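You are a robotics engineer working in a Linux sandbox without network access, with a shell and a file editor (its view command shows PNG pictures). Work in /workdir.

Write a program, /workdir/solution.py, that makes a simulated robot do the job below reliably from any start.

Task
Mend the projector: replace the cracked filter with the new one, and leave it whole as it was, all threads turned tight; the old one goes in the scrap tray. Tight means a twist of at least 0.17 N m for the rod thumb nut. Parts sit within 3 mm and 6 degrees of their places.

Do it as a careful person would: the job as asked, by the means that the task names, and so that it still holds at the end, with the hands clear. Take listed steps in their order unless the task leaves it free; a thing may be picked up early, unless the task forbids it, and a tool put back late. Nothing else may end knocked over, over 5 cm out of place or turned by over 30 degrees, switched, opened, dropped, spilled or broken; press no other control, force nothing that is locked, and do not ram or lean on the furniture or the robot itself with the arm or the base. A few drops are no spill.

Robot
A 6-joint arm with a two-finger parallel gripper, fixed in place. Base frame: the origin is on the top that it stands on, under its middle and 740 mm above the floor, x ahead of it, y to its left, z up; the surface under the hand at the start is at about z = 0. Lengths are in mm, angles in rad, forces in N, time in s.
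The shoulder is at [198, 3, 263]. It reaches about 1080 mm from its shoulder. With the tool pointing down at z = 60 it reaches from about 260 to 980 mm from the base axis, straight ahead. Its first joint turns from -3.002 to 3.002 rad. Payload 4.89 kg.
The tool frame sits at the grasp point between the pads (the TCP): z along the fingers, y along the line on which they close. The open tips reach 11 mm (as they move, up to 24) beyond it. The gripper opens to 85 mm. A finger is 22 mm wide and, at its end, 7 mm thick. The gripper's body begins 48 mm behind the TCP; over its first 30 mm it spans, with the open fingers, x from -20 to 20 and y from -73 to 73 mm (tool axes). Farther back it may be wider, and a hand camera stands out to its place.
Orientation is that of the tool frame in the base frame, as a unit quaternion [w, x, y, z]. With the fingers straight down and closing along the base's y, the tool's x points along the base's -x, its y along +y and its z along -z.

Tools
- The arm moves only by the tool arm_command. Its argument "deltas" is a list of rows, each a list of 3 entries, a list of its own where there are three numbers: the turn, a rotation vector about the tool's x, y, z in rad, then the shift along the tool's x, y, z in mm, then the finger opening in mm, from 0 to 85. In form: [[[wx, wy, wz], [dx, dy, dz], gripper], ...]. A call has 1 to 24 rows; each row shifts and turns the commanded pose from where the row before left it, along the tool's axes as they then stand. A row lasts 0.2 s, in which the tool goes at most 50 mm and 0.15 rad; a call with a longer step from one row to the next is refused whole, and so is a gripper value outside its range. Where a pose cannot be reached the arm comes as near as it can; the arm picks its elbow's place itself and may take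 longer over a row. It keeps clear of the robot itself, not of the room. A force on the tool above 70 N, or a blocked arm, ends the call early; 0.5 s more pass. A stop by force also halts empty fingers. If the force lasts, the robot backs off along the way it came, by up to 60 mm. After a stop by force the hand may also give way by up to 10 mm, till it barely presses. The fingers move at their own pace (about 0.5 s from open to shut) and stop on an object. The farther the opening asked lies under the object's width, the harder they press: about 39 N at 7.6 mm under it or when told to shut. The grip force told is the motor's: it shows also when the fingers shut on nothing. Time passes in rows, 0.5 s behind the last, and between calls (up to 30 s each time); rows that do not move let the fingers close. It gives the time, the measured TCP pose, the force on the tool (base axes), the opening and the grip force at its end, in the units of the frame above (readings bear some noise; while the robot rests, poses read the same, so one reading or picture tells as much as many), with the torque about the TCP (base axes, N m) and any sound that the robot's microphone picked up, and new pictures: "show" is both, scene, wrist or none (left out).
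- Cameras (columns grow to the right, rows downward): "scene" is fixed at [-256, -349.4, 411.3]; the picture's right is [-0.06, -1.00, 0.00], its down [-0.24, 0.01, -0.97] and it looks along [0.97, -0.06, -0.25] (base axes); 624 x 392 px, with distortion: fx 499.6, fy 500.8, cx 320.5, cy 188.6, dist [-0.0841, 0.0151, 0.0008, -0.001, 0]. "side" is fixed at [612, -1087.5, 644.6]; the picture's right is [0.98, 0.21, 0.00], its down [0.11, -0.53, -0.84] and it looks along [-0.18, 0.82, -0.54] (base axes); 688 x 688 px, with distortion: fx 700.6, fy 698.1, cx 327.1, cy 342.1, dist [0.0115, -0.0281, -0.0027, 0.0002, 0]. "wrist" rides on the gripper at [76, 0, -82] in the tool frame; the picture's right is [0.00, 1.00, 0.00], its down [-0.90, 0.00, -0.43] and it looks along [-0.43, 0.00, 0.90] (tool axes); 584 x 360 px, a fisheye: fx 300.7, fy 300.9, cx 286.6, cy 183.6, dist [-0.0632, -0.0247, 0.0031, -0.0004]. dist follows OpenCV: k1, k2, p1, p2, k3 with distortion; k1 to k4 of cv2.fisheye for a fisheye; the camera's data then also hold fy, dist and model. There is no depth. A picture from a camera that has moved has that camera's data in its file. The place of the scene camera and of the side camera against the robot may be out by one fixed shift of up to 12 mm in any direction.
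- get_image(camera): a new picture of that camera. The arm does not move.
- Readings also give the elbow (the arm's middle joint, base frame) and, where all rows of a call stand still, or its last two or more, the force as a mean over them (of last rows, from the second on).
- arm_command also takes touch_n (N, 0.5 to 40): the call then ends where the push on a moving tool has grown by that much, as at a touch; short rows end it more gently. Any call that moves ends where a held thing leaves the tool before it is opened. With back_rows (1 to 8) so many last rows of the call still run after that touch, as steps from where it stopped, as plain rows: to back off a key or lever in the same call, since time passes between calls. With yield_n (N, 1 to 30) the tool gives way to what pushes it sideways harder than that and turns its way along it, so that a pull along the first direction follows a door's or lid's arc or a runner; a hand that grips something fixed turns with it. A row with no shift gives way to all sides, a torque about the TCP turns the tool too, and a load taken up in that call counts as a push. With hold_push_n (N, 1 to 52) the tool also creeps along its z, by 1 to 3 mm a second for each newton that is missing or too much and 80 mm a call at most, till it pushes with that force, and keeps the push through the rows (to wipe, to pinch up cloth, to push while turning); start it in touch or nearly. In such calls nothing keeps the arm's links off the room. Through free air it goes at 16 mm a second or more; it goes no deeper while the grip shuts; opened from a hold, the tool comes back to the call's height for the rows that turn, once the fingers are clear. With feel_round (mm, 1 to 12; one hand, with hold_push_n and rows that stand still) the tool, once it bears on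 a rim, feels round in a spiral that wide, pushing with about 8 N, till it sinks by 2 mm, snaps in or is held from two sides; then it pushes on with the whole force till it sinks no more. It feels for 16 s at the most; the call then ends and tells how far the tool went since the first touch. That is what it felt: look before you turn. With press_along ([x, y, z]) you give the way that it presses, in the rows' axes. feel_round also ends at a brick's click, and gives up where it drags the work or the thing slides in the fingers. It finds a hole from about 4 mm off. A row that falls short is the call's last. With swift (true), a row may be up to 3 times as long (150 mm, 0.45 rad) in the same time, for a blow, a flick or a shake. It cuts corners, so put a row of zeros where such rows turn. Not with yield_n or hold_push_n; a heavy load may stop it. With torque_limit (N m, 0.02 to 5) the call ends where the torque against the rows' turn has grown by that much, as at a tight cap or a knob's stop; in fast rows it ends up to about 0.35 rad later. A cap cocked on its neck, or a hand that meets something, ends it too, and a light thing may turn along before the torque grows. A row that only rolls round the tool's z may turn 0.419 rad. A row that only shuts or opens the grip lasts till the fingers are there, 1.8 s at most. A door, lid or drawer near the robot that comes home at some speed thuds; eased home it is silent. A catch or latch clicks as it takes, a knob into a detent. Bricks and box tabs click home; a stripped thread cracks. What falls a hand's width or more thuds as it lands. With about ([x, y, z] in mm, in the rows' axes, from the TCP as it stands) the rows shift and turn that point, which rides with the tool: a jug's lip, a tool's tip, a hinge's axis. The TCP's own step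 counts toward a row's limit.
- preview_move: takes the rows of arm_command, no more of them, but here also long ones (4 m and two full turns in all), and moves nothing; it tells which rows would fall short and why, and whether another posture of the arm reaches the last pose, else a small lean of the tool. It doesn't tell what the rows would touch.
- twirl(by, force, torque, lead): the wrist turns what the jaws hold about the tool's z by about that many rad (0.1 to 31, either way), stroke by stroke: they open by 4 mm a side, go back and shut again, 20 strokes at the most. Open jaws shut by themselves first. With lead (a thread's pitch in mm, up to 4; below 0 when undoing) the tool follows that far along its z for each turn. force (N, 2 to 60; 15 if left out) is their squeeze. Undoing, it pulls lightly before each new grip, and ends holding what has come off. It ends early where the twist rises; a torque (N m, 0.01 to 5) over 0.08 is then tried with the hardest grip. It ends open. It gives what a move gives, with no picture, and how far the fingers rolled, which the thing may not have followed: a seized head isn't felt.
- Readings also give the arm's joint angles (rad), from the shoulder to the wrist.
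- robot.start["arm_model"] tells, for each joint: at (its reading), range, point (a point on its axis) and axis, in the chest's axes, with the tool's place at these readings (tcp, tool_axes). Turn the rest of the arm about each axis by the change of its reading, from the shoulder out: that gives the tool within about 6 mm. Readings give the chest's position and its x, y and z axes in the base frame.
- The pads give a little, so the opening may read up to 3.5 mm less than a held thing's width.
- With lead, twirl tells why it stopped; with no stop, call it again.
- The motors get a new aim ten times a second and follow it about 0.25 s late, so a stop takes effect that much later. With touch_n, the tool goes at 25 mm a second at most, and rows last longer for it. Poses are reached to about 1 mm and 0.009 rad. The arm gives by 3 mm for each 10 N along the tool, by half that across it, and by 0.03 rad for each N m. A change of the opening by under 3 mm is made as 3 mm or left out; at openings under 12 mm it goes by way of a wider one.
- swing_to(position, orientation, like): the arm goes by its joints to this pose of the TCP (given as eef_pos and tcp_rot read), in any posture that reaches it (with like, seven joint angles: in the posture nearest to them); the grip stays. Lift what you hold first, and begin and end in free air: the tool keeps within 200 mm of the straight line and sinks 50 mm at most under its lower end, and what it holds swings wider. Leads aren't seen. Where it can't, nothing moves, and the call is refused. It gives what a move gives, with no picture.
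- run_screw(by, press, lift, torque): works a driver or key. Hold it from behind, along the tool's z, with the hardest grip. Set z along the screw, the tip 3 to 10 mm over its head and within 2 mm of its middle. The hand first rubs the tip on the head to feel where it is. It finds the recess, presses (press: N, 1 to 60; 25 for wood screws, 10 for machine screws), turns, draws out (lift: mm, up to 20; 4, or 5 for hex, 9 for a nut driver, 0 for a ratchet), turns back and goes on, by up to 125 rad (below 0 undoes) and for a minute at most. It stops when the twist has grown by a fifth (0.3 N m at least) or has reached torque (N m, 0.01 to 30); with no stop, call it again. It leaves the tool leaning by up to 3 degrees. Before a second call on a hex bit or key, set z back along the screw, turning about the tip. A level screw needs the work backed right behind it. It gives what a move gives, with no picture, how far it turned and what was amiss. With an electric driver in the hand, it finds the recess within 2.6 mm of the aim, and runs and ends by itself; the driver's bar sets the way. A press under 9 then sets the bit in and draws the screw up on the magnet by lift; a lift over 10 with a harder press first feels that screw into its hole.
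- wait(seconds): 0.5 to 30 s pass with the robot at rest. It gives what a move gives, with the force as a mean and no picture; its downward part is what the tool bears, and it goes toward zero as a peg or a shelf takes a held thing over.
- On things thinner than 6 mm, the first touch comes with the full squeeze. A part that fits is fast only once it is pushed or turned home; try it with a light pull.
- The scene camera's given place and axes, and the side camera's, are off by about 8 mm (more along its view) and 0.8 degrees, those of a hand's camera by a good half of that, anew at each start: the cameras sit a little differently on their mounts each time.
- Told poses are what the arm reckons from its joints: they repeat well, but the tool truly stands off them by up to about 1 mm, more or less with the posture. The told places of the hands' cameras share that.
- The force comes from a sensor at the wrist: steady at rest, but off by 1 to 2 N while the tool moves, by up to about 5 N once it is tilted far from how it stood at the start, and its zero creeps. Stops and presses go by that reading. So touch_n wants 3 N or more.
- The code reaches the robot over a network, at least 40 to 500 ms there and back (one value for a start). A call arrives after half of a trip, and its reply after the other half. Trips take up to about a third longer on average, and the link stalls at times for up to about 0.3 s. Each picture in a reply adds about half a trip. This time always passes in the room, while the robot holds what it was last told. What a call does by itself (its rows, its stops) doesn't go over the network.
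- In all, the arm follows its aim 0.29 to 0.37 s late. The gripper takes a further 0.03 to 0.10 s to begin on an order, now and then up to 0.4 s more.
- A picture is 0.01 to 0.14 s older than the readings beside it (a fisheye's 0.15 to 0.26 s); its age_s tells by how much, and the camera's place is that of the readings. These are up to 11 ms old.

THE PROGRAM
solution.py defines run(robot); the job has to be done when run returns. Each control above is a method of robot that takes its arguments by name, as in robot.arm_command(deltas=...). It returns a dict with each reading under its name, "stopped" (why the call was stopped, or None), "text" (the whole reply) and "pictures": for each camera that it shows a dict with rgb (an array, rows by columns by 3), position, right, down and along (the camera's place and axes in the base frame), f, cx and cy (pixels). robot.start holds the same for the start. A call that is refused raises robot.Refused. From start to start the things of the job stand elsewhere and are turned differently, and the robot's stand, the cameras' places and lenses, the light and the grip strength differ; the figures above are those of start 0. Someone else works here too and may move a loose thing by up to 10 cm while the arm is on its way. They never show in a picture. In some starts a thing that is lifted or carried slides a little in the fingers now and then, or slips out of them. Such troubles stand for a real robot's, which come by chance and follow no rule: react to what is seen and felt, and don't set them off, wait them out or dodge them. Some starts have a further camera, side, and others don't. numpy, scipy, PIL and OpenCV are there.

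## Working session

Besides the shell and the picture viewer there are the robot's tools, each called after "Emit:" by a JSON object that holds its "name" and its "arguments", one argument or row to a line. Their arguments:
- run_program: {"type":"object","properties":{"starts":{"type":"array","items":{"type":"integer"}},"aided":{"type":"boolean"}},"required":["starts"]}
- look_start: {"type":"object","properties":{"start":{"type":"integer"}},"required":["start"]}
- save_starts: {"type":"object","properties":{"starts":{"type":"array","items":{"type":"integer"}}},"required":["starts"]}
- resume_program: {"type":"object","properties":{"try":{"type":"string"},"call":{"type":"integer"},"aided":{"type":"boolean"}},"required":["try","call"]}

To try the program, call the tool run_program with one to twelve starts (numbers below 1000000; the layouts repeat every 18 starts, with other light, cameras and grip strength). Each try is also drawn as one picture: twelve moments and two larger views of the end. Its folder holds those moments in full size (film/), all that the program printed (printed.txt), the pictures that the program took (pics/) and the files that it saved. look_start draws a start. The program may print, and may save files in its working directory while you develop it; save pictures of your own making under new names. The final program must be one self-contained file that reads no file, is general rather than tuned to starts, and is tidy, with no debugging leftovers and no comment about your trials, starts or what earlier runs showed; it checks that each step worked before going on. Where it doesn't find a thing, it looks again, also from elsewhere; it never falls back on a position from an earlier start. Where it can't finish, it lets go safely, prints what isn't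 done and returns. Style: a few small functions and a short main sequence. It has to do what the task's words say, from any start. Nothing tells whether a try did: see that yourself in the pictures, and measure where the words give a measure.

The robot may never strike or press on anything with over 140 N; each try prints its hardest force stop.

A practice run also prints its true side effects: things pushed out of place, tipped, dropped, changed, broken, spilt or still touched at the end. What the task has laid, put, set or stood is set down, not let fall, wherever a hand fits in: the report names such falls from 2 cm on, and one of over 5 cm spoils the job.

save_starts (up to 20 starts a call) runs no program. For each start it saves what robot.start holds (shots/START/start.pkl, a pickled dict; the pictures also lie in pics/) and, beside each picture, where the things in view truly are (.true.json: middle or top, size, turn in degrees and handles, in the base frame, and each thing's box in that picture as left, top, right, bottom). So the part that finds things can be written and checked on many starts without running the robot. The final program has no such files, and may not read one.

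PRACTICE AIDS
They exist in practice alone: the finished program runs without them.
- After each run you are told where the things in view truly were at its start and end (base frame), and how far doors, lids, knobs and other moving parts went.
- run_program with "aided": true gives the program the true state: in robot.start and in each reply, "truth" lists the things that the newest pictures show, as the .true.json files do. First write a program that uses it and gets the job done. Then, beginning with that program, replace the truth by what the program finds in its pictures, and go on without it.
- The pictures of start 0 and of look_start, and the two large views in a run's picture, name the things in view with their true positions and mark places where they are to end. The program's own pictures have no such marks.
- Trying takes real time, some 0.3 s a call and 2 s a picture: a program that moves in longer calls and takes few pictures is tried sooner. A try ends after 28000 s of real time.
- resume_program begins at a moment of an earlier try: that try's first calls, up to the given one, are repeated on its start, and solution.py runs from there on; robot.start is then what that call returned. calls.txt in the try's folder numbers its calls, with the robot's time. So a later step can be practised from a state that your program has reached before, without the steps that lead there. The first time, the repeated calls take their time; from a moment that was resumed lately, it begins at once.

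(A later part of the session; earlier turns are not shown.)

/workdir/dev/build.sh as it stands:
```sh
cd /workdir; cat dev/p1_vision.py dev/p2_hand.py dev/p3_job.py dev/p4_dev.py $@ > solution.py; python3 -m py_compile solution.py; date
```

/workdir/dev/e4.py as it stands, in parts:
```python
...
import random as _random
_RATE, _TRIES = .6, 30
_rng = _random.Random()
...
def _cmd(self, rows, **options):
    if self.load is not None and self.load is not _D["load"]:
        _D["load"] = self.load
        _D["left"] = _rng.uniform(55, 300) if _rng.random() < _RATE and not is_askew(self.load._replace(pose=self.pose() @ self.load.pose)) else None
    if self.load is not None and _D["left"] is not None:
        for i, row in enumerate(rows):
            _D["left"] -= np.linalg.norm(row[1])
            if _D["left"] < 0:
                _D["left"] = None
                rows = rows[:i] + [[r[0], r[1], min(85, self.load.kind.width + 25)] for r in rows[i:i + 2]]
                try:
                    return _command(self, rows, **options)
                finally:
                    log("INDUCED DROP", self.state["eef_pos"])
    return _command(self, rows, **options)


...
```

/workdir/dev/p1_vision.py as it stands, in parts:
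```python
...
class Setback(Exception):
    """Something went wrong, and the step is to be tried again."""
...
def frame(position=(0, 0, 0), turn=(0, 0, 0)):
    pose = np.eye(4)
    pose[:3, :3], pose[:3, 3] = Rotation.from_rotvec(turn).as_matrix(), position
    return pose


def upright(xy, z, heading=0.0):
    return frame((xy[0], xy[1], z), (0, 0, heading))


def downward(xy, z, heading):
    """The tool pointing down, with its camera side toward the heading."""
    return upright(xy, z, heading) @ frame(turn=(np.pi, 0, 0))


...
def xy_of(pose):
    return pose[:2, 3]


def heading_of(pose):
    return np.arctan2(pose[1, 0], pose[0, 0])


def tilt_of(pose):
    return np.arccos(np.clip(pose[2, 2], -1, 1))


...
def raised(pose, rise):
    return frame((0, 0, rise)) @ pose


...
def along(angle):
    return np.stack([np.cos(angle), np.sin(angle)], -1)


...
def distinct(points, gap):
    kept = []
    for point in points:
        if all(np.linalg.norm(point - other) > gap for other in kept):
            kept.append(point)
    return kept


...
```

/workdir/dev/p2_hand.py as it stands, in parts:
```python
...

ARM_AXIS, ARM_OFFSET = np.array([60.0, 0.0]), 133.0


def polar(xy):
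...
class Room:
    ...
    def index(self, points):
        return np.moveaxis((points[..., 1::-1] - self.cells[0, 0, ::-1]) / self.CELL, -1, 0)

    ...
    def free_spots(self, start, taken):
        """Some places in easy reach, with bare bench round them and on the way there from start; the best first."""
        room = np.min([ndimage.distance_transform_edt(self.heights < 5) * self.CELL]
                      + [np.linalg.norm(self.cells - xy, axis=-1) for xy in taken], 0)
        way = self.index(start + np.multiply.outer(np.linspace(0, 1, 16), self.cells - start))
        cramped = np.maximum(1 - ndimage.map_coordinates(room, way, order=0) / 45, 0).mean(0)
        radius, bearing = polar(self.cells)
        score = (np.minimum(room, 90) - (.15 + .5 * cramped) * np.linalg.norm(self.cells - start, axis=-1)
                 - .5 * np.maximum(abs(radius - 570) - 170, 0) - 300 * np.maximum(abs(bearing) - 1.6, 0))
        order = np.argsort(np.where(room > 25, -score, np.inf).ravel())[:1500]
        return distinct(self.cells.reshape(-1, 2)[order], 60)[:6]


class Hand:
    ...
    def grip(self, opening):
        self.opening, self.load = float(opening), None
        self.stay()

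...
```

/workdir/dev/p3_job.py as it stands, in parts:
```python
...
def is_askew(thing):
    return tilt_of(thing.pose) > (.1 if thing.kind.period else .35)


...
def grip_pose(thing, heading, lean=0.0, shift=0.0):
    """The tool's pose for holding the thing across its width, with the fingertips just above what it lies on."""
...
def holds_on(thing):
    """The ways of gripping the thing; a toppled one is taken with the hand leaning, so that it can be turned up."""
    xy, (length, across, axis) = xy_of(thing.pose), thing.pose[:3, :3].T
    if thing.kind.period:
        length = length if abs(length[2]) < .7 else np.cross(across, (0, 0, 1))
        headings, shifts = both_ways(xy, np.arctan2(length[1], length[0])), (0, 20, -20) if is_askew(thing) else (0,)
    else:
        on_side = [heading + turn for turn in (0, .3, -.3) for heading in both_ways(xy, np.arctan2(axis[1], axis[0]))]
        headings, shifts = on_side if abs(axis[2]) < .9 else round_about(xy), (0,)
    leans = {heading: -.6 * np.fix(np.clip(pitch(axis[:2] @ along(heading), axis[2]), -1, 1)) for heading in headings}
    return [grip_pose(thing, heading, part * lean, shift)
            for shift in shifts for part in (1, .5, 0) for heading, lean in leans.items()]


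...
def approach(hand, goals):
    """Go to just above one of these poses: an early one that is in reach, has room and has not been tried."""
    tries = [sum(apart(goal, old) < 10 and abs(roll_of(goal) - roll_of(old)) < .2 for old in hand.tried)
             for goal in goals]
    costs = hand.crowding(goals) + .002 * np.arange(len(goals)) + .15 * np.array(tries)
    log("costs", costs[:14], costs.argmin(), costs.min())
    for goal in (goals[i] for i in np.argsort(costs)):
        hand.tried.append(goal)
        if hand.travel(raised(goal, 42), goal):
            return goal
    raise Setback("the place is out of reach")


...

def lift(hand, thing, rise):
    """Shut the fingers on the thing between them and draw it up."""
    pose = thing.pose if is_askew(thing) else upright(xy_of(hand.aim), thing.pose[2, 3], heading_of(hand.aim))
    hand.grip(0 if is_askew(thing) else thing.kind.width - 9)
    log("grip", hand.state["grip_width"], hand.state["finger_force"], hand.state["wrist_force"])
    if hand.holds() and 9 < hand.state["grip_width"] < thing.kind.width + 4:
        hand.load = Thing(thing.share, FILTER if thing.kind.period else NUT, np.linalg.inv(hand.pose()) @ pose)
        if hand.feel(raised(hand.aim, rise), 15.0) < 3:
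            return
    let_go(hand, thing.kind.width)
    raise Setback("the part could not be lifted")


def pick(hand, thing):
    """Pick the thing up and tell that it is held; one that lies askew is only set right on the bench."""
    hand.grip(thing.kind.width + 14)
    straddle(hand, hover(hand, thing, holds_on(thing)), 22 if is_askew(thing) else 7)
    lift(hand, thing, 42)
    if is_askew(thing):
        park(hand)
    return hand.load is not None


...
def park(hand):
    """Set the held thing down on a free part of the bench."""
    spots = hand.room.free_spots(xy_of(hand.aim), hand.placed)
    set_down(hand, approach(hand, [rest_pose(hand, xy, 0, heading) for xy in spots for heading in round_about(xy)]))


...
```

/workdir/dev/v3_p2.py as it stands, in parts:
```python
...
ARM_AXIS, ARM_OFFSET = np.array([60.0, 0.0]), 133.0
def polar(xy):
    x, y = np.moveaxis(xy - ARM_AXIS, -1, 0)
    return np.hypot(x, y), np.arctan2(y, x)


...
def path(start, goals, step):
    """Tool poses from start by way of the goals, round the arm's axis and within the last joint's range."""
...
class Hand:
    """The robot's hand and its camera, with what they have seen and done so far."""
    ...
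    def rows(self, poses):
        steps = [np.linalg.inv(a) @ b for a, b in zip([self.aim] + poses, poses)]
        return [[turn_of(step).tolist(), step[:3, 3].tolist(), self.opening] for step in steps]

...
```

View /workdir/runs/014_start32/film.png

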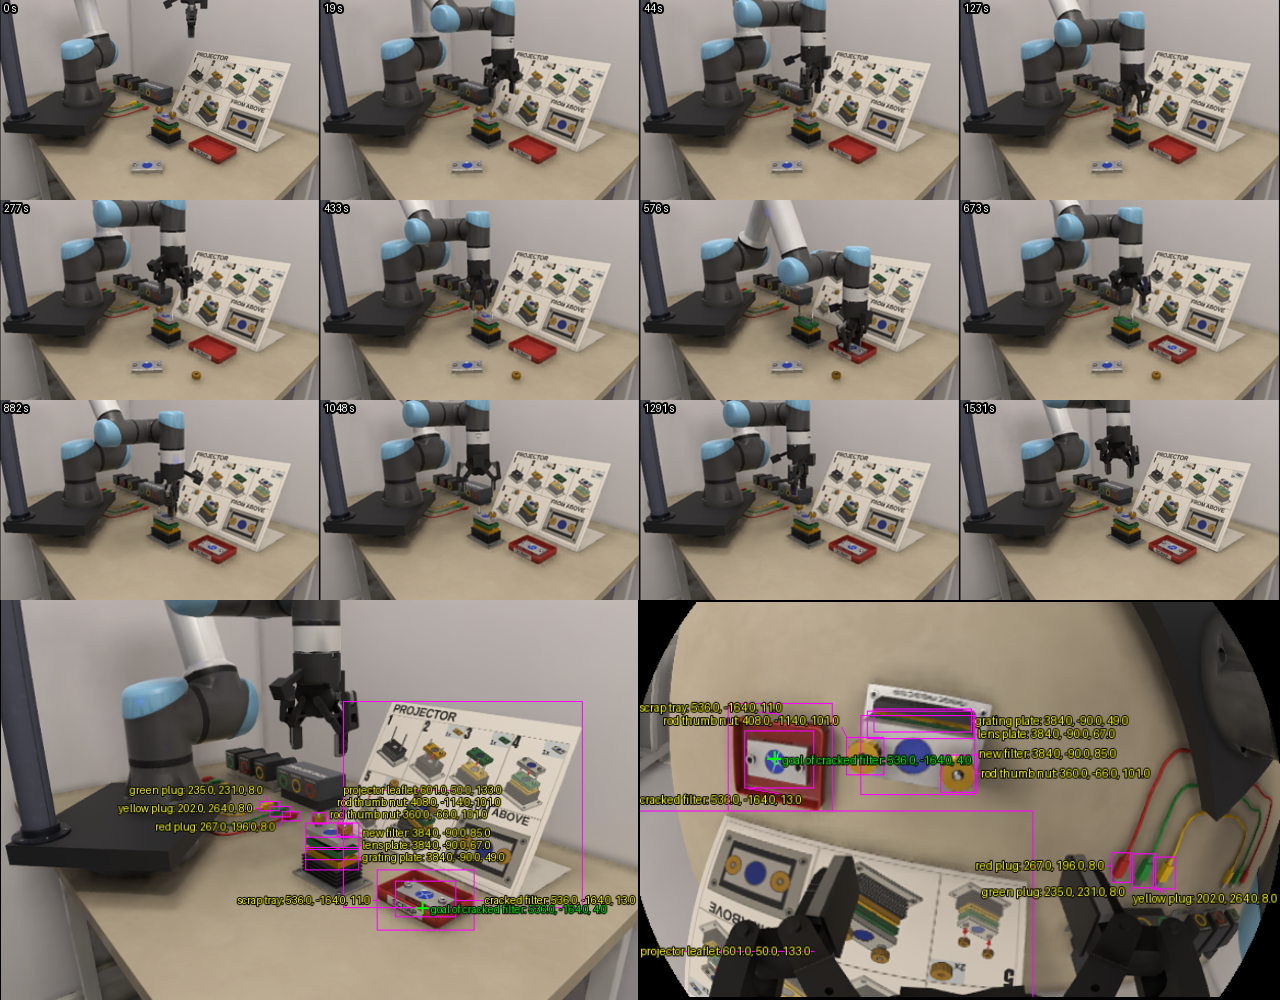

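```bash
cd /workdir && sed -n '/^#297/,/^#1067/p' runs/014_start32/log.txt | sed 's/array//g' | cut -c1-250 | awk '/PREVIEW/{n++; if(n<4||n%130==0)print; next}{print}' | head -70; grep "set down" runs/014_start32/log.txt
```

```text
#297 996s on rods NUT 3 [[0.94, ([ 0.01, -0.15,  0.42])]]
#297 996s == fit_nut [34.0]
#298 996s travel [175, 175, 175, 175, 175, 175, 175, 175, 175, 175, 175, 175, 175, 175, 175, 175, 175, 175, 175] [360.61 -65.99 175.  ]
#301 1002s travel [175, 175, 175, 175, 175, 175, 175, 175, 175, 175, 175] [360.61 -65.99 175.  ]
#304 1006s travel [175, 175, 175, 175, 175, 175, 175, 175, 175, 175, 175] [360.61 -65.99 175.  ]
#306 1010s on rods NUT 3 [[0.15, ([-0.78,  1.74,  8.97])]]
#307 1010s travel [175, 175, 175, 175, 175, 175, 175, 175, 175, 175, 175, 260, 260, 260, 260, 260] [335.25  64.9  260.4 ]
#310 1016s travel [260, 260, 260, 260, 100, 100, 100, 100, 100, 100, 100] [335.25  64.9  100.  ]
#313 1021s travel [100, 100, 100, 100, 100, 100, 100, 100, 100, 100, 100] [335.25  64.9  100.  ]
#315 1026s seen nut NUT [335.7   64.88  -0.58] [2.41 0.12] 0.97 lead [335.25  64.9 ]
#316 1029s costs [0.02 0.   0.09 0.02 0.02 0.01 0.15 0.03 0.02 0.1  0.04 0.04 0.02 0.16] 1 0.0
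#317 1029s PREVIEW would fall short: row 13 (row 13: the arm would meet the robot's body; short by 5.0 mm and 0.0 rad; no clear p
#318 1029s PREVIEW would fall short: row 13 (row 13: the arm would meet the robot's body; short by 5.0 mm and 0.0 rad; no clear p
#319 1029s PREVIEW would fall short: row 13 (row 13: the arm would meet the robot's body; short by 5.0 mm and 0.0 rad; no clear p
#442 1029s SETBACK the place is out of reach
#442 1029s == fit_nut [34.0]
#443 1029s travel [100, 100, 100, 100, 100, 100, 100, 116, 136, 136, 136, 136, 136, 136, 136, 136, 136, 136, 109, 109, 109, 109, 175] [360.61 -65.99 175.  ]
#446 1049s travel [175, 175, 175, 175, 175, 175, 175, 175, 175, 175, 175] [360.61 -65.99 175.  ]
#449 1053s travel [175, 175, 175, 175, 175, 175, 175, 175, 175, 175, 175] [360.61 -65.99 175.  ]
#451 1057s on rods NUT 3 [[0.16, ([1.84, 2.25, 7.21])]]
#452 1057s travel [175, 175, 175, 175, 175, 175, 175, 175, 175, 175, 175, 260, 260, 260, 260, 260] [335.22  64.8  260.4 ]
#455 1063s travel [260, 260, 260, 260, 100, 100, 100, 100, 100, 100, 100] [335.22  64.8  100.  ]
#458 1068s travel [100, 100, 100, 100, 100, 100, 100, 100, 100, 100, 100] [335.22  64.8  100.  ]
#460 1072s seen nut NUT [335.39  64.69  -0.13] [ 2.03 -0.3 ] 1.0 lead [335.22  64.8 ]
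#461 1076s costs [0.47 0.45 0.54 0.47 0.47 0.46 0.6  0.48 0.47 0.55 0.49 0.49 0.47 0.61] 1 0.45
#465 1076s PREVIEW would fall short: row 13 (row 13: the arm would meet the robot's body; short by 7.0 mm and 0.0 rad; no clear p
#587 1076s SETBACK the place is out of reach
#587 1076s == fit_nut [34.0]
#588 1076s travel [100, 100, 100, 100, 100, 100, 100, 116, 136, 136, 136, 136, 136, 136, 136, 136, 136, 136, 109, 109, 109, 109, 175] [360.61 -65.99 175.  ]
#591 1095s travel [175, 175, 175, 175, 175, 175, 175, 175, 175, 175, 175] [360.61 -65.99 175.  ]
#594 1099s travel [175, 175, 175, 175, 175, 175, 175, 175, 175, 175, 175] [360.61 -65.99 175.  ]
#596 1103s on rods NUT 3 [[0.2, ([1.93, 1.9 , 7.79])]]
#597 1103s travel [175, 175, 175, 175, 175, 175, 175, 175, 175, 175, 175, 260, 260, 260, 260, 260] [335.46  64.76 260.4 ]
#600 1109s travel [260, 260, 260, 260, 100, 100, 100, 100, 100, 100, 100] [335.46  64.76 100.  ]
#603 1114s travel [100, 100, 100, 100, 100, 100, 100, 100, 100, 100, 100] [335.46  64.76 100.  ]
#605 1118s seen nut NUT [335.59  64.79  -0.37] [2.46 0.14] 0.98 lead [335.46  64.76]
#606 1121s costs [0.92 0.9  0.99 0.92 0.92 0.91 1.05 0.93 0.92 1.   0.94 0.94 0.92 1.06] 1 0.9
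#614 1121s PREVIEW would fall short: row 6 (row 6: the arm would meet the robot's body; short by 4.0 mm and 0.0 rad; no clear pos
#732 1121s SETBACK the place is out of reach
#732 1121s == fit_nut [34.0]
#733 1121s travel [100, 100, 100, 100, 100, 100, 100, 116, 136, 136, 136, 136, 136, 136, 136, 136, 136, 136, 109, 109, 109, 109, 175] [360.61 -65.99 175.  ]
#736 1141s travel [175, 175, 175, 175, 175, 175, 175, 175, 175, 175, 175] [360.61 -65.99 175.  ]
#739 1145s travel [175, 175, 175, 175, 175, 175, 175, 175, 175, 175, 175] [360.61 -65.99 175.  ]
#741 1149s on rods NUT 3 [[0.2, ([1.44, 1.76, 7.03])]]
#742 1149s travel [175, 175, 175, 175, 175, 175, 175, 175, 175, 175, 175, 260, 260, 260, 260, 260] [335.49  64.51 260.4 ]
#745 1155s travel [260, 260, 260, 260, 100, 100, 100, 100, 100, 100, 100] [335.49  64.51 100.  ]
#748 1160s travel [100, 100, 100, 100, 100, 100, 100, 100, 100, 100, 100] [335.49  64.51 100.  ]
#750 1164s seen nut NUT [335.21  64.88  -0.43] [1.99 0.23] 0.98 lead [335.49  64.51]
#751 1168s costs [1.37 1.35 1.44 1.37 1.37 1.36 1.5  1.38 1.37 1.45 1.39 1.39 1.37 1.51] 1 1.35
#763 1168s PREVIEW would fall short: row 13 (row 13: the arm would meet the robot's body; short by 5.0 mm and 0.0 rad; no clear p
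#877 1168s SETBACK the place is out of reach
#877 1168s == fit_nut [34.0]
#878 1168s travel [100, 100, 100, 100, 100, 100, 100, 116, 136, 136, 136, 136, 136, 136, 136, 136, 136, 136, 109, 109, 109, 109, 175] [360.61 -65.99 175.  ]
#881 1187s travel [175, 175, 175, 175, 175, 175, 175, 175, 175, 175, 175] [360.61 -65.99 175.  ]
#884 1191s travel [175, 175, 175, 175, 175, 175, 175, 175, 175, 175, 175] [360.61 -65.99 175.  ]
#886 1195s on rods NUT 3 [[0.17, ([1.97, 2.14, 7.94])]]
#887 1195s travel [175, 175, 175, 175, 175, 175, 175, 175, 175, 175, 175, 260, 260, 260, 260, 260] [335.18  64.88 260.4 ]
#890 1201s travel [260, 260, 260, 260, 100, 100, 100, 100, 100, 100, 100] [335.18  64.88 100.  ]
#893 1206s travel [100, 100, 100, 100, 100, 100, 100, 100, 100, 100, 100] [335.18  64.88 100.  ]
#895 1210s seen nut NUT [335.72  65.17  -0.22] [5.22 0.14] 0.97 lead [335.18  64.88]
#896 1214s costs [1.82 1.8  1.89 1.82 1.82 1.81 1.95 1.83 1.82 1.9  1.84 1.84 1.82 1.96] 1 1.8
#912 1214s PREVIEW would fall short: row 13 (row 13: the arm would meet the robot's body; short by 5.0 mm and 0.0 rad; no clear p
#1022 1214s SETBACK the place is out of reach
#1022 1214s == fit_nut [34.0]
#1023 1214s travel [100, 100, 100, 100, 100, 100, 100, 116, 136, 136, 136, 136, 136, 136, 136, 136, 136, 136, 109, 109, 109, 109, 175] [360.61 -65.99 175.  ]
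#1026 1233s travel [175, 175, 175, 175, 175, 175, 175, 175, 175, 175, 175] [360.61 -65.99 175.  ]
#1029 1237s travel [175, 175, 175, 175, 175, 175, 175, 175, 175, 175, 175] [360.61 -65.99 175.  ]
#1031 1241s on rods NUT 3 [[0.17, ([1.97, 2.32, 7.03])]]
#1032 1241s travel [175, 175, 175, 175, 175, 175, 175, 175, 175, 175, 175, 260, 260, 260, 260, 260] [335.29  64.85 260.4 ]
#1035 1247s travel [260, 260, 260, 260, 100, 100, 100, 100, 100, 100, 100] [335.29  64.85 100.  ]
#53 262s set down -0.65 [480.4, -305.1, 25.7] 0.46
#91 505s set down -1.75 [334.9, 64.8, 24.5] 1.03
#136 578s set down 0.22 [537.0, -164.4, 28.0] 0.26
```

```bash
cd /workdir && cat > dev/e5.py <<'E'


def run(robot):
    hand = Hand(robot)
    def ok(xy, z, turn, lean):
        r, b = polar(xy)
        g = downward(xy, z, b + np.pi + turn)
        # lean about the tangent: wrist away from the arm's axis for lean > 0
        R = frame(turn=np.r_[along(b + np.pi / 2) * lean, 0])
        g[:3, :3] = R[:3, :3] @ g[:3, :3]
        up = downward(ARM_AXIS + 450 * along(b), 300, b + np.pi + turn)
        poses = [up, raised(g, 150), raised(g, 42), g]
        t = robot.preview_move(deltas=hand.rows(path(hand.aim, [up], 80.0)[::-3][::-1] + poses[1:]))["text"]
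        return "every row is in reach" in t, t
    for b in (-2.2, -1.8, -1.4, -1, -.5, 0, .5, 1):
        out = []
        for turn, lean in ((0, 0), (1.5, 0), (-1.5, 0), (0, .3), (0, -.3), (0, .6)):
            lo, hi = 150, 470
            for _ in range(5):
                mid = (lo + hi) / 2
                good, t = ok(ARM_AXIS + mid * along(b), 25, turn, lean)
                if good: hi = mid
                else: lo = mid; last = t
            out.append(hi)
        print(b, out, last[:150])
E
sh dev/build.sh dev/e5.py
```

```text
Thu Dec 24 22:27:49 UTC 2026
```

Emit:
{"name": "run_program", "arguments": {
  "starts": [32],
  "aided": true
}}

```text
start 32: the program ran to its end; ended at 22 s after 240 calls; force stops 0; side effects: none; picture: runs/015_start32/film.png
truly, at the start (base frame, mm): grating plate middle [384.0, -90.0, 49.0], turned -45.0 degrees; lens plate middle [384.0, -90.0, 67.0], turned -45.0 degrees; new filter middle [345.0, -270.0, 9.0], turned 7.0 degrees; rod thumb nut middle [360.0, -66.0, 101.0], turned -45.0 degrees; rod thumb nut middle [408.0, -114.0, 101.0], turned -45.0 degrees; cracked filter middle [384.0, -90.0, 85.0], turned -45.0 degrees; scrap tray top [536.0, -164.0, 4.0], turned -45.0 degrees; projector leaflet middle [601.0, 50.0, 133.0], turned -46.0 degrees; scrap tray middle [536.0, -164.0, 11.0], turned -45.0 degrees; red plug middle [267.0, 196.0, 8.0], turned -45.0 degrees
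truly, at the end (base frame, mm): grating plate middle [384.0, -90.0, 49.0], turned -45.0 degrees; lens plate middle [384.0, -90.0, 67.0], turned -45.0 degrees; new filter middle [345.0, -270.0, 9.0], turned 7.0 degrees; rod thumb nut middle [360.0, -66.0, 101.0], turned -45.0 degrees; rod thumb nut middle [408.0, -114.0, 101.0], turned -45.0 degrees; cracked filter middle [384.0, -90.0, 85.0], turned -45.0 degrees; scrap tray top [536.0, -164.0, 4.0], turned -45.0 degrees; projector leaflet middle [601.0, 50.0, 133.0], turned -46.0 degrees; scrap tray middle [536.0, -164.0, 11.0], turned -45.0 degrees; red plug middle [267.0, 196.0, 8.0], turned -45.0 degrees
-2.2 [470, 470, 470, 470, 470, 470] would fall short: row 5, 6, 7, 8, 9 (row 5: the arm would meet the robot's body; short by 89.0 mm and 0.192 rad; no clear posture reaches the last pos
-1.8 [470, 470, 470, 470, 470, 470] would fall short: row 5, 6, 7, 8 (row 5: the arm would meet the robot's body; short by 91.0 mm and 0.192 rad; no clear posture reaches the last pose f
-1.4 [290.0, 300.0, 300.0, 250.0, 380.0, 250.0] would fall short: row 6, 7 (row 6: the arm would meet the robot's body; short by 42.0 mm and 0.0 rad; another posture of the arm reaches the last pose
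-1 [290.0, 290.0, 290.0, 250.0, 360.0, 250.0] would fall short: row 5, 6 (row 5: the arm would meet the robot's body; short by 42.0 mm and 0.0 rad; another posture of the arm reaches the last pose
-0.5 [290.0, 290.0, 290.0, 210.0, 360.0, 160.0] would fall short: row 4, 5 (row 4: the arm would meet the robot's body; short by 24.0 mm and 0.0 rad; another posture of the arm reaches the last pose
0 [290.0, 290.0, 290.0, 210.0, 360.0, 160.0] would fall short: row 3, 4 (row 3: the arm would meet the robot's body; short by 24.0 mm and 0.0 rad; another posture of the arm reaches the last pose
0.5 [290.0, 290.0, 290.0, 210.0, 360.0, 160.0] would fall short: row 4, 5 (row 4: the arm would meet the robot's body; short by 24.0 mm and 0.0 rad; another posture of the arm reaches the last pose
1 [290.0, 290.0, 290.0, 210.0, 360.0, 160.0] would fall short: row 5, 6 (row 5: the arm would meet the robot's body; short by 26.0 mm and 0.0 rad; another posture of the arm reaches the last pose
```

```bash
cd /workdir && for s in 28 26 31 23; do echo "--- $s"; grep -v "costs\|on rods\|twirl\|straddle\|grip" runs/014_start$s/log.txt | sed 's/array//g' | cut -c1-200 | awk '/PREVIEW/{n++; if(n%50==1)print; next} /travel/{if($0~/340/)t++; next}{print} END{print "high travels",t,"previews",n}' | grep -v "==" | head -42; done
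```

```text
--- 28
#1 0s PREVIEW would fall short: row 14, 15, 16 (row 14: the arm would meet the robot's body; short by 13.0 mm and 0.07 rad; 
#51 38s cal 6 [-1.28 -0.56 -6.17] [-0.85  1.2  -4.46] [ 158.25 -384.84] 89.94 0.94
#76 267s set down -0.55 [160.1, -555.0, 25.8] 0.51
#135 523s PREVIEW would fall short: row 8, 11, 12 (row 8: the arm would meet the robot's body; short by 16.0 mm and 0.052 rad; n
#185 523s PREVIEW would fall short: row 5, 6, 7, 8, 9, 10, 11, 12, 13 (row 5: the arm would meet the robot's body; short by 5.0 
#235 523s PREVIEW would fall short: row 13, 14 (row 13: the arm would meet the robot's body; short by 6.0 mm and 0.0 rad; no cle
#263 562s set down 0.05 [184.6, -495.7, 26.3] 0.99
#283 595s seen scrap tray TRAY [  57.35 -490.06    0.  ] [ 0.   42.34] 0.9 lead [  58.26 -492.54]
#296 617s hover 1.0 [ 0.24  0.13 -0.02] [ 158.1  -384.76  100.22] [89.94  0.  ]
#304 632s hover 0.62 [ 1.17  1.03 -0.87] [  57.31 -490.51   28.88] [-137.66    0.11]
#306 637s set down 5.82 [57.3, -491.4, 34.7] 0.11
#323 661s seen scrap tray TRAY [  57.51 -490.12    0.  ] [ 0.   42.41] 0.84 lead [  35.05 -479.55]
#342 695s seen cracked filter FILTER [ 189.04 -657.61    0.07] [ 0.6  12.45] 0.99 lead [ 188.65 -657.29]
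#351 711s seen cracked filter FILTER [  57.25 -491.61    4.19] [ 0.32 42.51] 0.99 lead [  63.49 -491.16]
#370 746s seen new filter FILTER [ 188.92 -657.62    0.  ] [ 0.63 12.46] 0.99 lead [ 188.63 -657.26]
#375 757s hover 0.98 [-0.3  -0.11 -0.6 ] [ 188.93 -657.71   24.3 ] [12.46  0.  ]
#383 772s in hand [-0.39  0.22 24.23] 0.04 0.72 was [-0.14 -0.24 24.4 ]
#386 778s slide on 0.17 [ 0.07 -0.2 ] [-0.9, 0.6, 1.0]
#415 824s seen nut NUT [ 184.35 -495.76    0.14] [0.8  0.14] 0.99 lead [ 159.91 -555.43]
#420 832s hover 1.0 [ 0.28 -0.1  -0.49] [ 184.3  -495.86   26.49] [157.75   0.  ]
#429 848s in hand [-0.57  0.03 27.39] -0.05 0.94 was [-0.29  0.25 26.86]
#435 856s slide on -0.09 [0.02 0.06] [-0.5, 0.5, 1.2]
#483 1092s seen nut NUT [ 159.95 -555.42    0.12] [ 1.25 -0.13] 1.0 lead [ 160.13 -555.23]
#487 1099s hover 1.0 [ 0.45 -0.21 -0.54] [ 159.85 -555.28   26.47] [120.95   0.  ]
#497 1116s in hand [-0.22 -0.   26.9 ] 0.14 1.0 was [ 0.01 -0.14 26.78]
#500 1120s slide on -0.1 [-0.43 -0.34] [-0.1, -0.1, 1.3]
high travels 1 previews 178
--- 26
#27 44s cal 6 [-2.97  5.03 -0.36] [ 8.31  1.11 -0.22] [ 490.01 -124.6 ] 134.97 0.92
#50 300s set down 0.45 [380.4, -240.0, 26.8] 0.32
#86 637s set down 3.75 [464.4, 34.4, 30.0] 1.53
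#106 675s seen scrap tray TRAY [ 641.8  -198.94    0.  ] [  0.   135.06] 1.0 lead [ 646.5 -200.5]
#119 701s hover 1.0 [ 0.34 -0.07  0.26] [ 489.88 -124.79  100.  ] [134.97   0.  ]
#129 720s hover 0.6 [ 0.89 -0.92 -0.59] [ 641.86 -198.9    28.5 ] [135.06   0.11]
#131 726s set down -0.2 [642.4, -199.1, 28.3] 0.11
#142 744s seen scrap tray TRAY [ 641.98 -198.97    0.  ] [  0.   135.04] 1.0 lead [ 647.73 -210.63]
#160 782s seen cracked filter FILTER [ 499.19 -252.71   -0.36] [ 0.21 97.48] 0.99 lead [ 499.28 -252.89]
#169 801s seen cracked filter FILTER [ 642.41 -198.97    3.84] [  0.62 135.01] 0.99 lead [ 645.29 -199.83]
#187 839s seen new filter FILTER [ 498.96 -252.71   -0.42] [ 0.61 97.43] 0.99 lead [ 499.21 -252.81]
#191 846s hover 0.97 [ 0.1   0.48 -0.69] [ 499.04 -252.7    23.88] [-82.57   0.  ]
#201 867s in hand [ 0.27  0.05 24.02] -0.01 0.78 was [-0.17  0.22 24.92]
#204 874s slide on 0.48 [ 0.12 -0.14] [0.6, -0.7, 2.0]
#233 928s seen nut NUT [464.88  35.12  -0.33] [2.08 0.32] 0.95 lead [459.31  33.27]
#237 937s hover 0.98 [ 0.24 -0.07 -1.18] [464.62  34.99  26.01] [165.85   0.  ]
#247 956s in hand [-0.77  0.25 26.71] 0.05 0.98 was [-0.26  0.14 26.93]
#253 966s slide on -0.01 [ 0.52 -0.43] [0.8, -0.8, 1.8]
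#301 1219s seen nut NUT [ 513.68 -149.17   94.22] [2.39 0.17] 0.94 lead [ 569.65 -141.54]
#301 1219s seen nut NUT [ 513.66 -149.18   94.23] [2.48 0.29] 0.94 lead [ 569.65 -141.54]
#310 1240s seen nut NUT [ 381.43 -240.74   -0.32] [ 5.93 -0.96] 0.94 lead [ 379.12 -240.38]
#314 1249s hover 0.76 [-2.38  1.57  5.02] [ 380.77 -240.24   25.99] [123.83   0.  ]
#321 1264s in hand [ 0.28  0.27 27.04] -0.44 1.0 was [-0.04  0.07 26.92]
#327 1274s slide on -0.44 [ 0.37 -0.47] [0.8, -1.2, 1.0]
high travels 3 previews 
--- 31
#27 33s cal 7 [-0.13  0.72 -0.52] [ -2.8   -0.47 -14.62] [633.42   8.75] -179.92 0.91
#50 261s set down -1.35 [600.0, -135.6, 24.9] 0.92
#86 585s set down 2.55 [480.7, 24.8, 28.8] 0.67
#106 614s seen scrap tray TRAY [793.35  63.52   0.  ] [   0.   -179.91] 0.96 lead [805.07  50.28]
#119 634s hover 1.0 [-0.12  0.05  0.07] [633.43   8.75 100.51] [-179.92    0.  ]
#129 649s hover 0.6 [ 1.55  0.53 -0.6 ] [793.29  63.44  28.49] [-179.91    0.26]
#131 654s set down 0.11 [793.7, 63.4, 28.6] 0.26
#142 668s seen scrap tray TRAY [793.71  63.68   0.  ] [   0.   -179.86] 0.85 lead [806.17  55.56]
#169 713s seen cracked filter FILTER [794.25  63.19   3.61] [   0.52 -179.93] 0.99 lead [802.26  58.71]
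#196 758s seen new filter FILTER [794.15  63.04   4.03] [0.34 0.04] 0.99 lead [801.5   58.76]
#205 774s seen new filter FILTER [ 730.57 -103.98   -0.05] [  0.25 143.17] 0.99 lead [730.08 -96.96]
#209 782s hover 0.87 [ 0.56 -0.44 -1.47] [ 730.6  -103.96   24.25] [143.17   0.  ]
#216 794s in hand [ 0.28 -0.05 24.48] 0.03 0.72 was [-0.15  0.01 24.45]
#222 802s slide on -0.08 [ 0.33 -0.09] [1.0, -1.2, 1.7]
#251 845s seen nut NUT [480.14  25.04   0.27] [1.23 0.07] 0.99 lead [479.49  25.51]
#255 852s hover 1.0 [-0.52 -0.23  0.76] [479.97  25.03  26.62] [164.99   0.  ]
#265 868s in hand [-0.12  0.16 27.2 ] -0.1 1.0 was [-0.04 -0.23 27.03]
#271 875s slide on -0.0 [0.09 0.38] [0.5, -1.2, 2.4]
#319 1118s seen nut NUT [ 599.99 -135.32    0.28] [  3.53 108.13] 0.98 lead [ 599.85 -136.01]
#323 1126s hover 0.7 [-2.61  1.59  6.26] [ 599.5  -135.34   26.61] [152.11   0.  ]
#332 1141s in hand [-0.28  0.01 26.53] 0.17 0.98 was [-0.02  0.27 26.22]
#335 1145s slide on 0.07 [0.76 0.05] [0.4, -0.9, 2.6]
high travels  previews 
--- 23
#27 40s cal 6 [ 1.35 -1.69 -5.26] [ 0.03 -5.66 -2.2 ] [ 258.52 -284.74] 89.96 0.95
#54 294s set down 0.75 [400.0, -584.9, 27.1] 0.36
#91 581s set down 0.35 [130.0, -285.8, 26.7] 1.49
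#111 614s seen scrap tray TRAY [ 209.47 -444.83    0.  ] [ 0.   -8.05] 0.89 lead [ 214.03 -447.44]
#124 637s hover 1.0 [ 0.15 -0.   -0.22] [ 258.29 -284.66  100.66] [89.96  0.  ]
#131 652s hover 0.6 [ 1.63 -0.17 -0.4 ] [ 209.38 -444.86   27.24] [171.95   0.26]
#133 656s set down 0.66 [209.3, -444.8, 27.9] 0.26
#144 675s seen scrap tray TRAY [ 209.29 -444.87    0.  ] [ 0.   -8.03] 0.99 lead [ 224.39 -453.01]
#162 708s seen cracked filter FILTER [ 209.85 -444.66    4.08] [  0.43 171.79] 0.99 lead [ 210.39 -447.45]
#180 742s seen new filter FILTER [ 209.84 -444.74    4.3 ] [  0.32 171.83] 0.99 lead [ 210.69 -447.07]
#198 779s seen new filter FILTER [  79.87 -403.46   -0.11] [0.5  0.55] 0.99 lead [  74.45 -404.58]
#203 790s hover 0.94 [-0.2  -0.09 -0.42] [  79.87 -403.53   24.19] [0.55 0.  ]
#210 804s in hand [ 0.39  0.52 23.72] -0.4 0.71 was [ 0.08  0.21 24.31]
#214 812s slide on 0.48 [-0.1   0.04] [1.2, 0.0, 1.4]
#243 861s seen nut NUT [ 400.21 -584.47    0.39] [  0.67 107.88] 0.99 lead [ 401.04 -584.95]
#247 868s hover 1.0 [-0.14 -0.29 -0.89] [ 400.15 -584.4    26.74] [108.86   0.  ]
#254 883s in hand [-0.13  0.5  26.93] 0.11 1.0 was [ 0.   0.4 26.5]
#257 888s slide on -0.14 [-0.05  0.06] [0.7, -0.2, 1.2]
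#308 1131s seen nut NUT [ 258.28 -318.52   94.  ] [0.3  0.02] 0.94 lead [ 307.52 -347.84]
#326 1166s seen nut NUT [ 130.4  -287.06    0.66] [1.8  0.29] 1.0 lead [ 128.34 -282.53]
#330 1174s hover 0.78 [-0.48  2.7   5.53] [ 130.19 -286.93   27.01] [77.04  0.  ]
#339 1190s in hand [-0.67  0.5  26.71] 0.18 1.0 was [-0.24  0.01 26.54]
#342 1195s slide on 0.29 [-0.28 -0.16] [1.0, -0.1, 1.5]
high travels  previews 
```

```bash
cd /workdir && python3 - <<'E'
s=open('dev/p2_hand.py').read()
old=s[s.index("        radius, bearing = polar(self.cells)\n        score"):s.index("        return distinct(self.cells.reshape")]
new='''        radius, bearing = polar(self.cells)
        score = (np.minimum(room, 90) - (.15 + .5 * cramped) * np.linalg.norm(self.cells - start, axis=-1)
                 - .5 * np.maximum(abs(radius - 550) - 190, 0))
        usable = (room > 25) & (radius > TOO_CLOSE + 25) & (abs(bearing) < 1.55)
        order = np.argsort(np.where(usable, -score, np.inf).ravel())[:min(1500, usable.sum())]
'''
s=s.replace(old,new)
s=s.replace("ARM_AXIS, ARM_OFFSET = np.array([60.0, 0.0]), 133.0\n","ARM_AXIS, ARM_OFFSET = np.array([60.0, 0.0]), 133.0\nTOO_CLOSE = 300.0  # from the arm's axis, for an upright hand at the bench\n")
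open('dev/p2_hand.py','w').write(s)
s=open('dev/p3_job.py').read()
s=s.replace('''    """The ways of gripping the thing; a toppled one is taken with the hand leaning, so that it can be turned up."""''','''    """The ways of gripping the thing; the hand leans to turn up a toppled one, or to reach one close to the arm."""''')
s=s.replace('''    return [grip_pose(thing, heading, part * lean, shift)
            for shift in shifts for part in (1, .5, 0) for heading, lean in leans.items()]
''','''    ways = [(heading, part * lean) for part in (1, .5, 0) for heading, lean in leans.items()]
    ways += product(headings, (.4, -.4)) if polar(xy)[0] < TOO_CLOSE else []
    return [grip_pose(thing, *way, shift) for shift in shifts for way in dict.fromkeys(ways)]
''')
s=s.replace('''def lift(hand, thing, rise):
    """Shut the fingers on the thing between them and draw it up."""
    pose = thing.pose if is_askew(thing) else upright(xy_of(hand.aim), thing.pose[2, 3], heading_of(hand.aim))
    hand.grip(0 if is_askew(thing) else thing.kind.width - 9)
''','''def lift(hand, thing, rise):
    """Shut the fingers on the thing between them and draw it up; tells whether it is held square."""
    square = not is_askew(thing) and tilt_of(hand.aim) > np.pi - .1
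    pose = upright(xy_of(hand.aim), thing.pose[2, 3], heading_of(hand.aim)) if square else thing.pose
    hand.grip(thing.kind.width - 9 if square else 0)
''')
s=s.replace('''15.0) < 3:
            return
    let_go''','''15.0) < 3:
            return square
    let_go''')
s=s.replace('''    """Pick the thing up and tell that it is held; one that lies askew is only set right on the bench."""''','''    """Pick the thing up and tell that it is held; one that can't be held square is only set right on the bench."""''')
s=s.replace('''    lift(hand, thing, 42)
    if is_askew(thing):
        park(hand)
''','''    if not lift(hand, thing, 42):
        park(hand)
''')
s=s.replace('''    """Go to just above one of these poses: an early one that is in reach, has room and has not been tried."""
''','''    """Go to just above one of these poses: an early one that is in reach, has room and has not been tried."""
    if not goals:
        raise Setback("there is no room")
''')
open('dev/p3_job.py','w').write(s)
E
sed -i 's/_RATE, _TRIES = .6, 30/_RATE = {True: .7, False: .35}/; s/_rng.random() < _RATE and/_rng.random() < _RATE[self.load.kind.period > 0] and/' dev/e4.py; sh dev/build.sh dev/e4.py
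```

```text
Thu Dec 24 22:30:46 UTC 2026
```

Emit:
{"name": "run_program", "arguments": {
  "starts": [32,28,24,29],
  "aided": true
}}

```text
start 32: the program ran to its end; ended at 2022 s after 793 calls; force stops 0; side effects: none; picture: runs/016_start32/film.png
truly, at the start (base frame, mm): grating plate middle [384.0, -90.0, 49.0], turned -45.0 degrees; lens plate middle [384.0, -90.0, 67.0], turned -45.0 degrees; new filter middle [345.0, -270.0, 9.0], turned 7.0 degrees; rod thumb nut middle [360.0, -66.0, 101.0], turned -45.0 degrees; rod thumb nut middle [408.0, -114.0, 101.0], turned -45.0 degrees; cracked filter middle [384.0, -90.0, 85.0], turned -45.0 degrees; scrap tray top [536.0, -164.0, 4.0], turned -45.0 degrees; projector leaflet middle [601.0, 50.0, 133.0], turned -46.0 degrees; scrap tray middle [536.0, -164.0, 11.0], turned -45.0 degrees; red plug middle [267.0, 196.0, 8.0], turned -45.0 degrees
truly, at the end (base frame, mm): grating plate middle [384.0, -90.0, 49.0], turned -45.0 degrees; lens plate middle [384.0, -90.0, 67.0], turned -45.0 degrees; new filter middle [384.0, -90.0, 85.0], turned -45.0 degrees; rod thumb nut middle [360.0, -66.0, 101.0], turned -86.0 degrees; rod thumb nut middle [408.0, -114.0, 101.0], turned -155.0 degrees; cracked filter middle [538.0, -158.0, 13.0], turned -47.0 degrees; scrap tray top [539.0, -159.0, 4.0], turned -47.0 degrees; projector leaflet middle [601.0, 50.0, 133.0], turned -46.0 degrees; scrap tray middle [539.0, -159.0, 11.0], turned -47.0 degrees; red plug middle [267.0, 196.0, 8.0], turned -45.0 degrees; green plug middle [235.0, 231.0, 8.0], turned -45.0 degrees; yellow plug middle [202.0, 264.0, 8.0], turned -45.0 degrees
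take off nut: the part slipped out of the fingers
take off nut: the part slipped out of the fingers
fit nut: the part slipped out of the fingers
fit nut: the part could not be lifted
fit nut: the thing is not where it was seen
fit nut: the part slipped out of the fingers
fit nut: the part slipped out of the fingers
fit nut: the thing is not where it was seen
fit nut: the thing is not where it was seen
The projector is mended.

start 28: the program ran to its end; ended at 2399 s after 1737 calls; force stops 0; side effects: filter worn was dropped, not set down; picture: runs/016_start28/film.png
truly, at the start (base frame, mm): grating plate middle [158.0, -385.0, 49.0], turned -90.0 degrees; lens plate middle [158.0, -385.0, 67.0], turned -90.0 degrees; new filter middle [189.0, -658.0, 9.0], turned 12.0 degrees; rod thumb nut middle [158.0, -351.0, 101.0], turned -90.0 degrees; rod thumb nut middle [158.0, -419.0, 101.0], turned -90.0 degrees; cracked filter middle [158.0, -385.0, 85.0], turned -90.0 degrees; scrap tray top [57.0, -490.0, 4.0], turned 42.0 degrees; projector leaflet middle [339.0, -382.0, 133.0], turned -95.0 degrees; scrap tray middle [57.0, -490.0, 11.0], turned 42.0 degrees
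truly, at the end (base frame, mm): grating plate middle [158.0, -385.0, 49.0], turned -90.0 degrees; lens plate middle [159.0, -385.0, 67.0], turned -90.0 degrees; new filter middle [189.0, -658.0, 9.0], turned 12.0 degrees; rod thumb nut middle [110.0, -595.0, 8.0], turned 129.0 degrees; rod thumb nut middle [161.0, -561.0, 8.0], turned 168.0 degrees; cracked filter middle [27.0, -410.0, 9.0], turned -119.0 degrees; scrap tray top [57.0, -495.0, 4.0], turned 41.0 degrees; scrap tray middle [57.0, -495.0, 11.0], turned 41.0 degrees; projector leaflet middle [339.0, -382.0, 133.0], turned -95.0 degrees; red plug middle [278.0, -100.0, 8.0], turned -90.0 degrees
scrap filter: the part slipped out of the fingers
scrap filter: the place is out of reach
scrap filter: the place is out of reach
scrap filter: the place is out of reach
scrap filter: the place is out of reach
scrap filter: the place is out of reach
scrap filter: the place is out of reach
scrap filter: the place is out of reach
scrap filter: the place is out of reach
scrap filter: the place is out of reach
scrap filter: the place is out of reach
scrap filter: the place is out of reach
scrap filter: the place is out of reach
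scrap filter: the place is out of reach
scrap filter: the place is out of reach
scrap filter: the place is out of reach
scrap filter: the place is out of reach
scrap filter: the place is out of reach
scrap filter: the place is out of reach
scrap filter: the place is out of reach
scrap filter: the place is out of reach
scrap filter: the place is out of reach
scrap filter: the place is out of reach
scrap filter: the place is out of reach
Not done: putting the cracked filter in the tray; fitting the new filter; screwing on the first nut; screwing on the second nut

start 24: the program did not end by itself; ended at 2053 s after 1046 calls; force stops 8, the hardest at 73 N; side effects: none; picture: runs/016_start24/film.png
truly, at the start (base frame, mm): grating plate middle [525.0, -302.0, 49.0], turned -45.0 degrees; lens plate middle [525.0, -302.0, 67.0], turned -45.0 degrees; new filter middle [594.0, -249.0, 9.0], turned 146.0 degrees; rod thumb nut middle [501.0, -278.0, 102.0], turned -45.0 degrees; rod thumb nut middle [549.0, -326.0, 102.0], turned -45.0 degrees; cracked filter middle [525.0, -302.0, 85.0], turned -45.0 degrees; scrap tray top [677.0, -376.0, 4.0], turned -45.0 degrees
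truly, at the end (base frame, mm): grating plate middle [525.0, -302.0, 49.0], turned -45.0 degrees; lens plate middle [525.0, -302.0, 67.0], turned -45.0 degrees; new filter middle [594.0, -249.0, 9.0], turned 146.0 degrees; rod thumb nut middle [410.0, -200.0, 8.0], turned -5.0 degrees; rod thumb nut middle [580.0, -469.0, 8.0], turned -45.0 degrees; cracked filter middle [497.0, -508.0, 9.0], turned -86.0 degrees; scrap tray top [638.0, -345.0, 11.0], turned -20.0 degrees; scrap tray middle [638.0, -346.0, 18.0], turned -20.0 degrees; projector leaflet middle [729.0, -151.0, 133.0], turned -43.0 degrees; red plug middle [409.0, -16.0, 8.0], turned -45.0 degrees
scrap filter: the part slipped out of the fingers
scrap filter: the part slipped out of the fingers
scrap filter: the part slipped out of the fingers
scrap filter: the part slipped out of the fingers
scrap filter: the arm was stopped on its way
scrap filter: the arm was stopped on its way
scrap filter: the arm was stopped on its way
scrap filter: the arm was stopped on its way
scrap filter: the arm was stopped on its way
scrap filter: the arm was stopped on its way
scrap filter: the arm was stopped on its way
scrap filter: the arm was stopped on its way
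scrap filter: the arm was stopped on its way
scrap filter: the arm was stopped on its way
scrap filter: the arm was stopped on its way
scrap filter: the arm was stopped on its way
scrap filter: the arm was stopped on its way
scrap filter: the arm was stopped on its way
scrap filter: the arm was stopped on its way
scrap filter: the arm was stopped on its way

start 29: the program ran to its end; ended at 3025 s after 2983 calls; force stops 0; side effects: none; picture: runs/016_start29/film.png
truly, at the start (base frame, mm): grating plate middle [208.0, -285.0, 49.0], turned -90.0 degrees; lens plate middle [208.0, -285.0, 67.0], turned -90.0 degrees; new filter middle [337.0, -300.0, 9.0], turned -89.0 degrees; rod thumb nut middle [208.0, -251.0, 101.0], turned -90.0 degrees; rod thumb nut middle [208.0, -319.0, 101.0], turned -90.0 degrees; cracked filter middle [208.0, -285.0, 85.0], turned -90.0 degrees; scrap tray top [263.0, -445.0, 4.0], turned -90.0 degrees; projector leaflet middle [498.0, -389.0, 133.0], turned -97.0 degrees
truly, at the end (base frame, mm): grating plate middle [208.0, -285.0, 49.0], turned -90.0 degrees; lens plate middle [208.0, -285.0, 67.0], turned -90.0 degrees; new filter middle [208.0, -285.0, 85.0], turned 90.0 degrees; rod thumb nut middle [345.0, -171.0, 8.0], turned -26.0 degrees; rod thumb nut middle [68.0, -359.0, 13.0], turned -19.0 degrees; cracked filter middle [268.0, -447.0, 13.0], turned 91.0 degrees; scrap tray top [269.0, -447.0, 4.0], turned -89.0 degrees; scrap tray middle [269.0, -447.0, 11.0], turned -89.0 degrees; projector leaflet middle [498.0, -389.0, 133.0], turned -97.0 degrees
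scrap filter: the part slipped out of the fingers
scrap filter: the part slipped out of the fingers
fit filter: the part slipped out of the fingers
fit nut: the part slipped out of the fingers
fit nut: the place is out of reach
fit nut: the place is out of reach
fit nut: the place is out of reach
fit nut: the place is out of reach
fit nut: the place is out of reach
fit nut: the place is out of reach
fit nut: the place is out of reach
fit nut: the place is out of reach
fit nut: the place is out of reach
fit nut: the place is out of reach
fit nut: the place is out of reach
fit nut: the place is out of reach
fit nut: the place is out of reach
fit nut: the place is out of reach
fit nut: the place is out of reach
fit nut: the place is out of reach
fit nut: the place is out of reach
fit nut: the thing is not where it was seen
fit nut: the place is out of reach
fit nut: the place is out of reach
fit nut: the place is out of reach
fit nut: the place is out of reach
Not done: screwing on the first nut; screwing on the second nut
```

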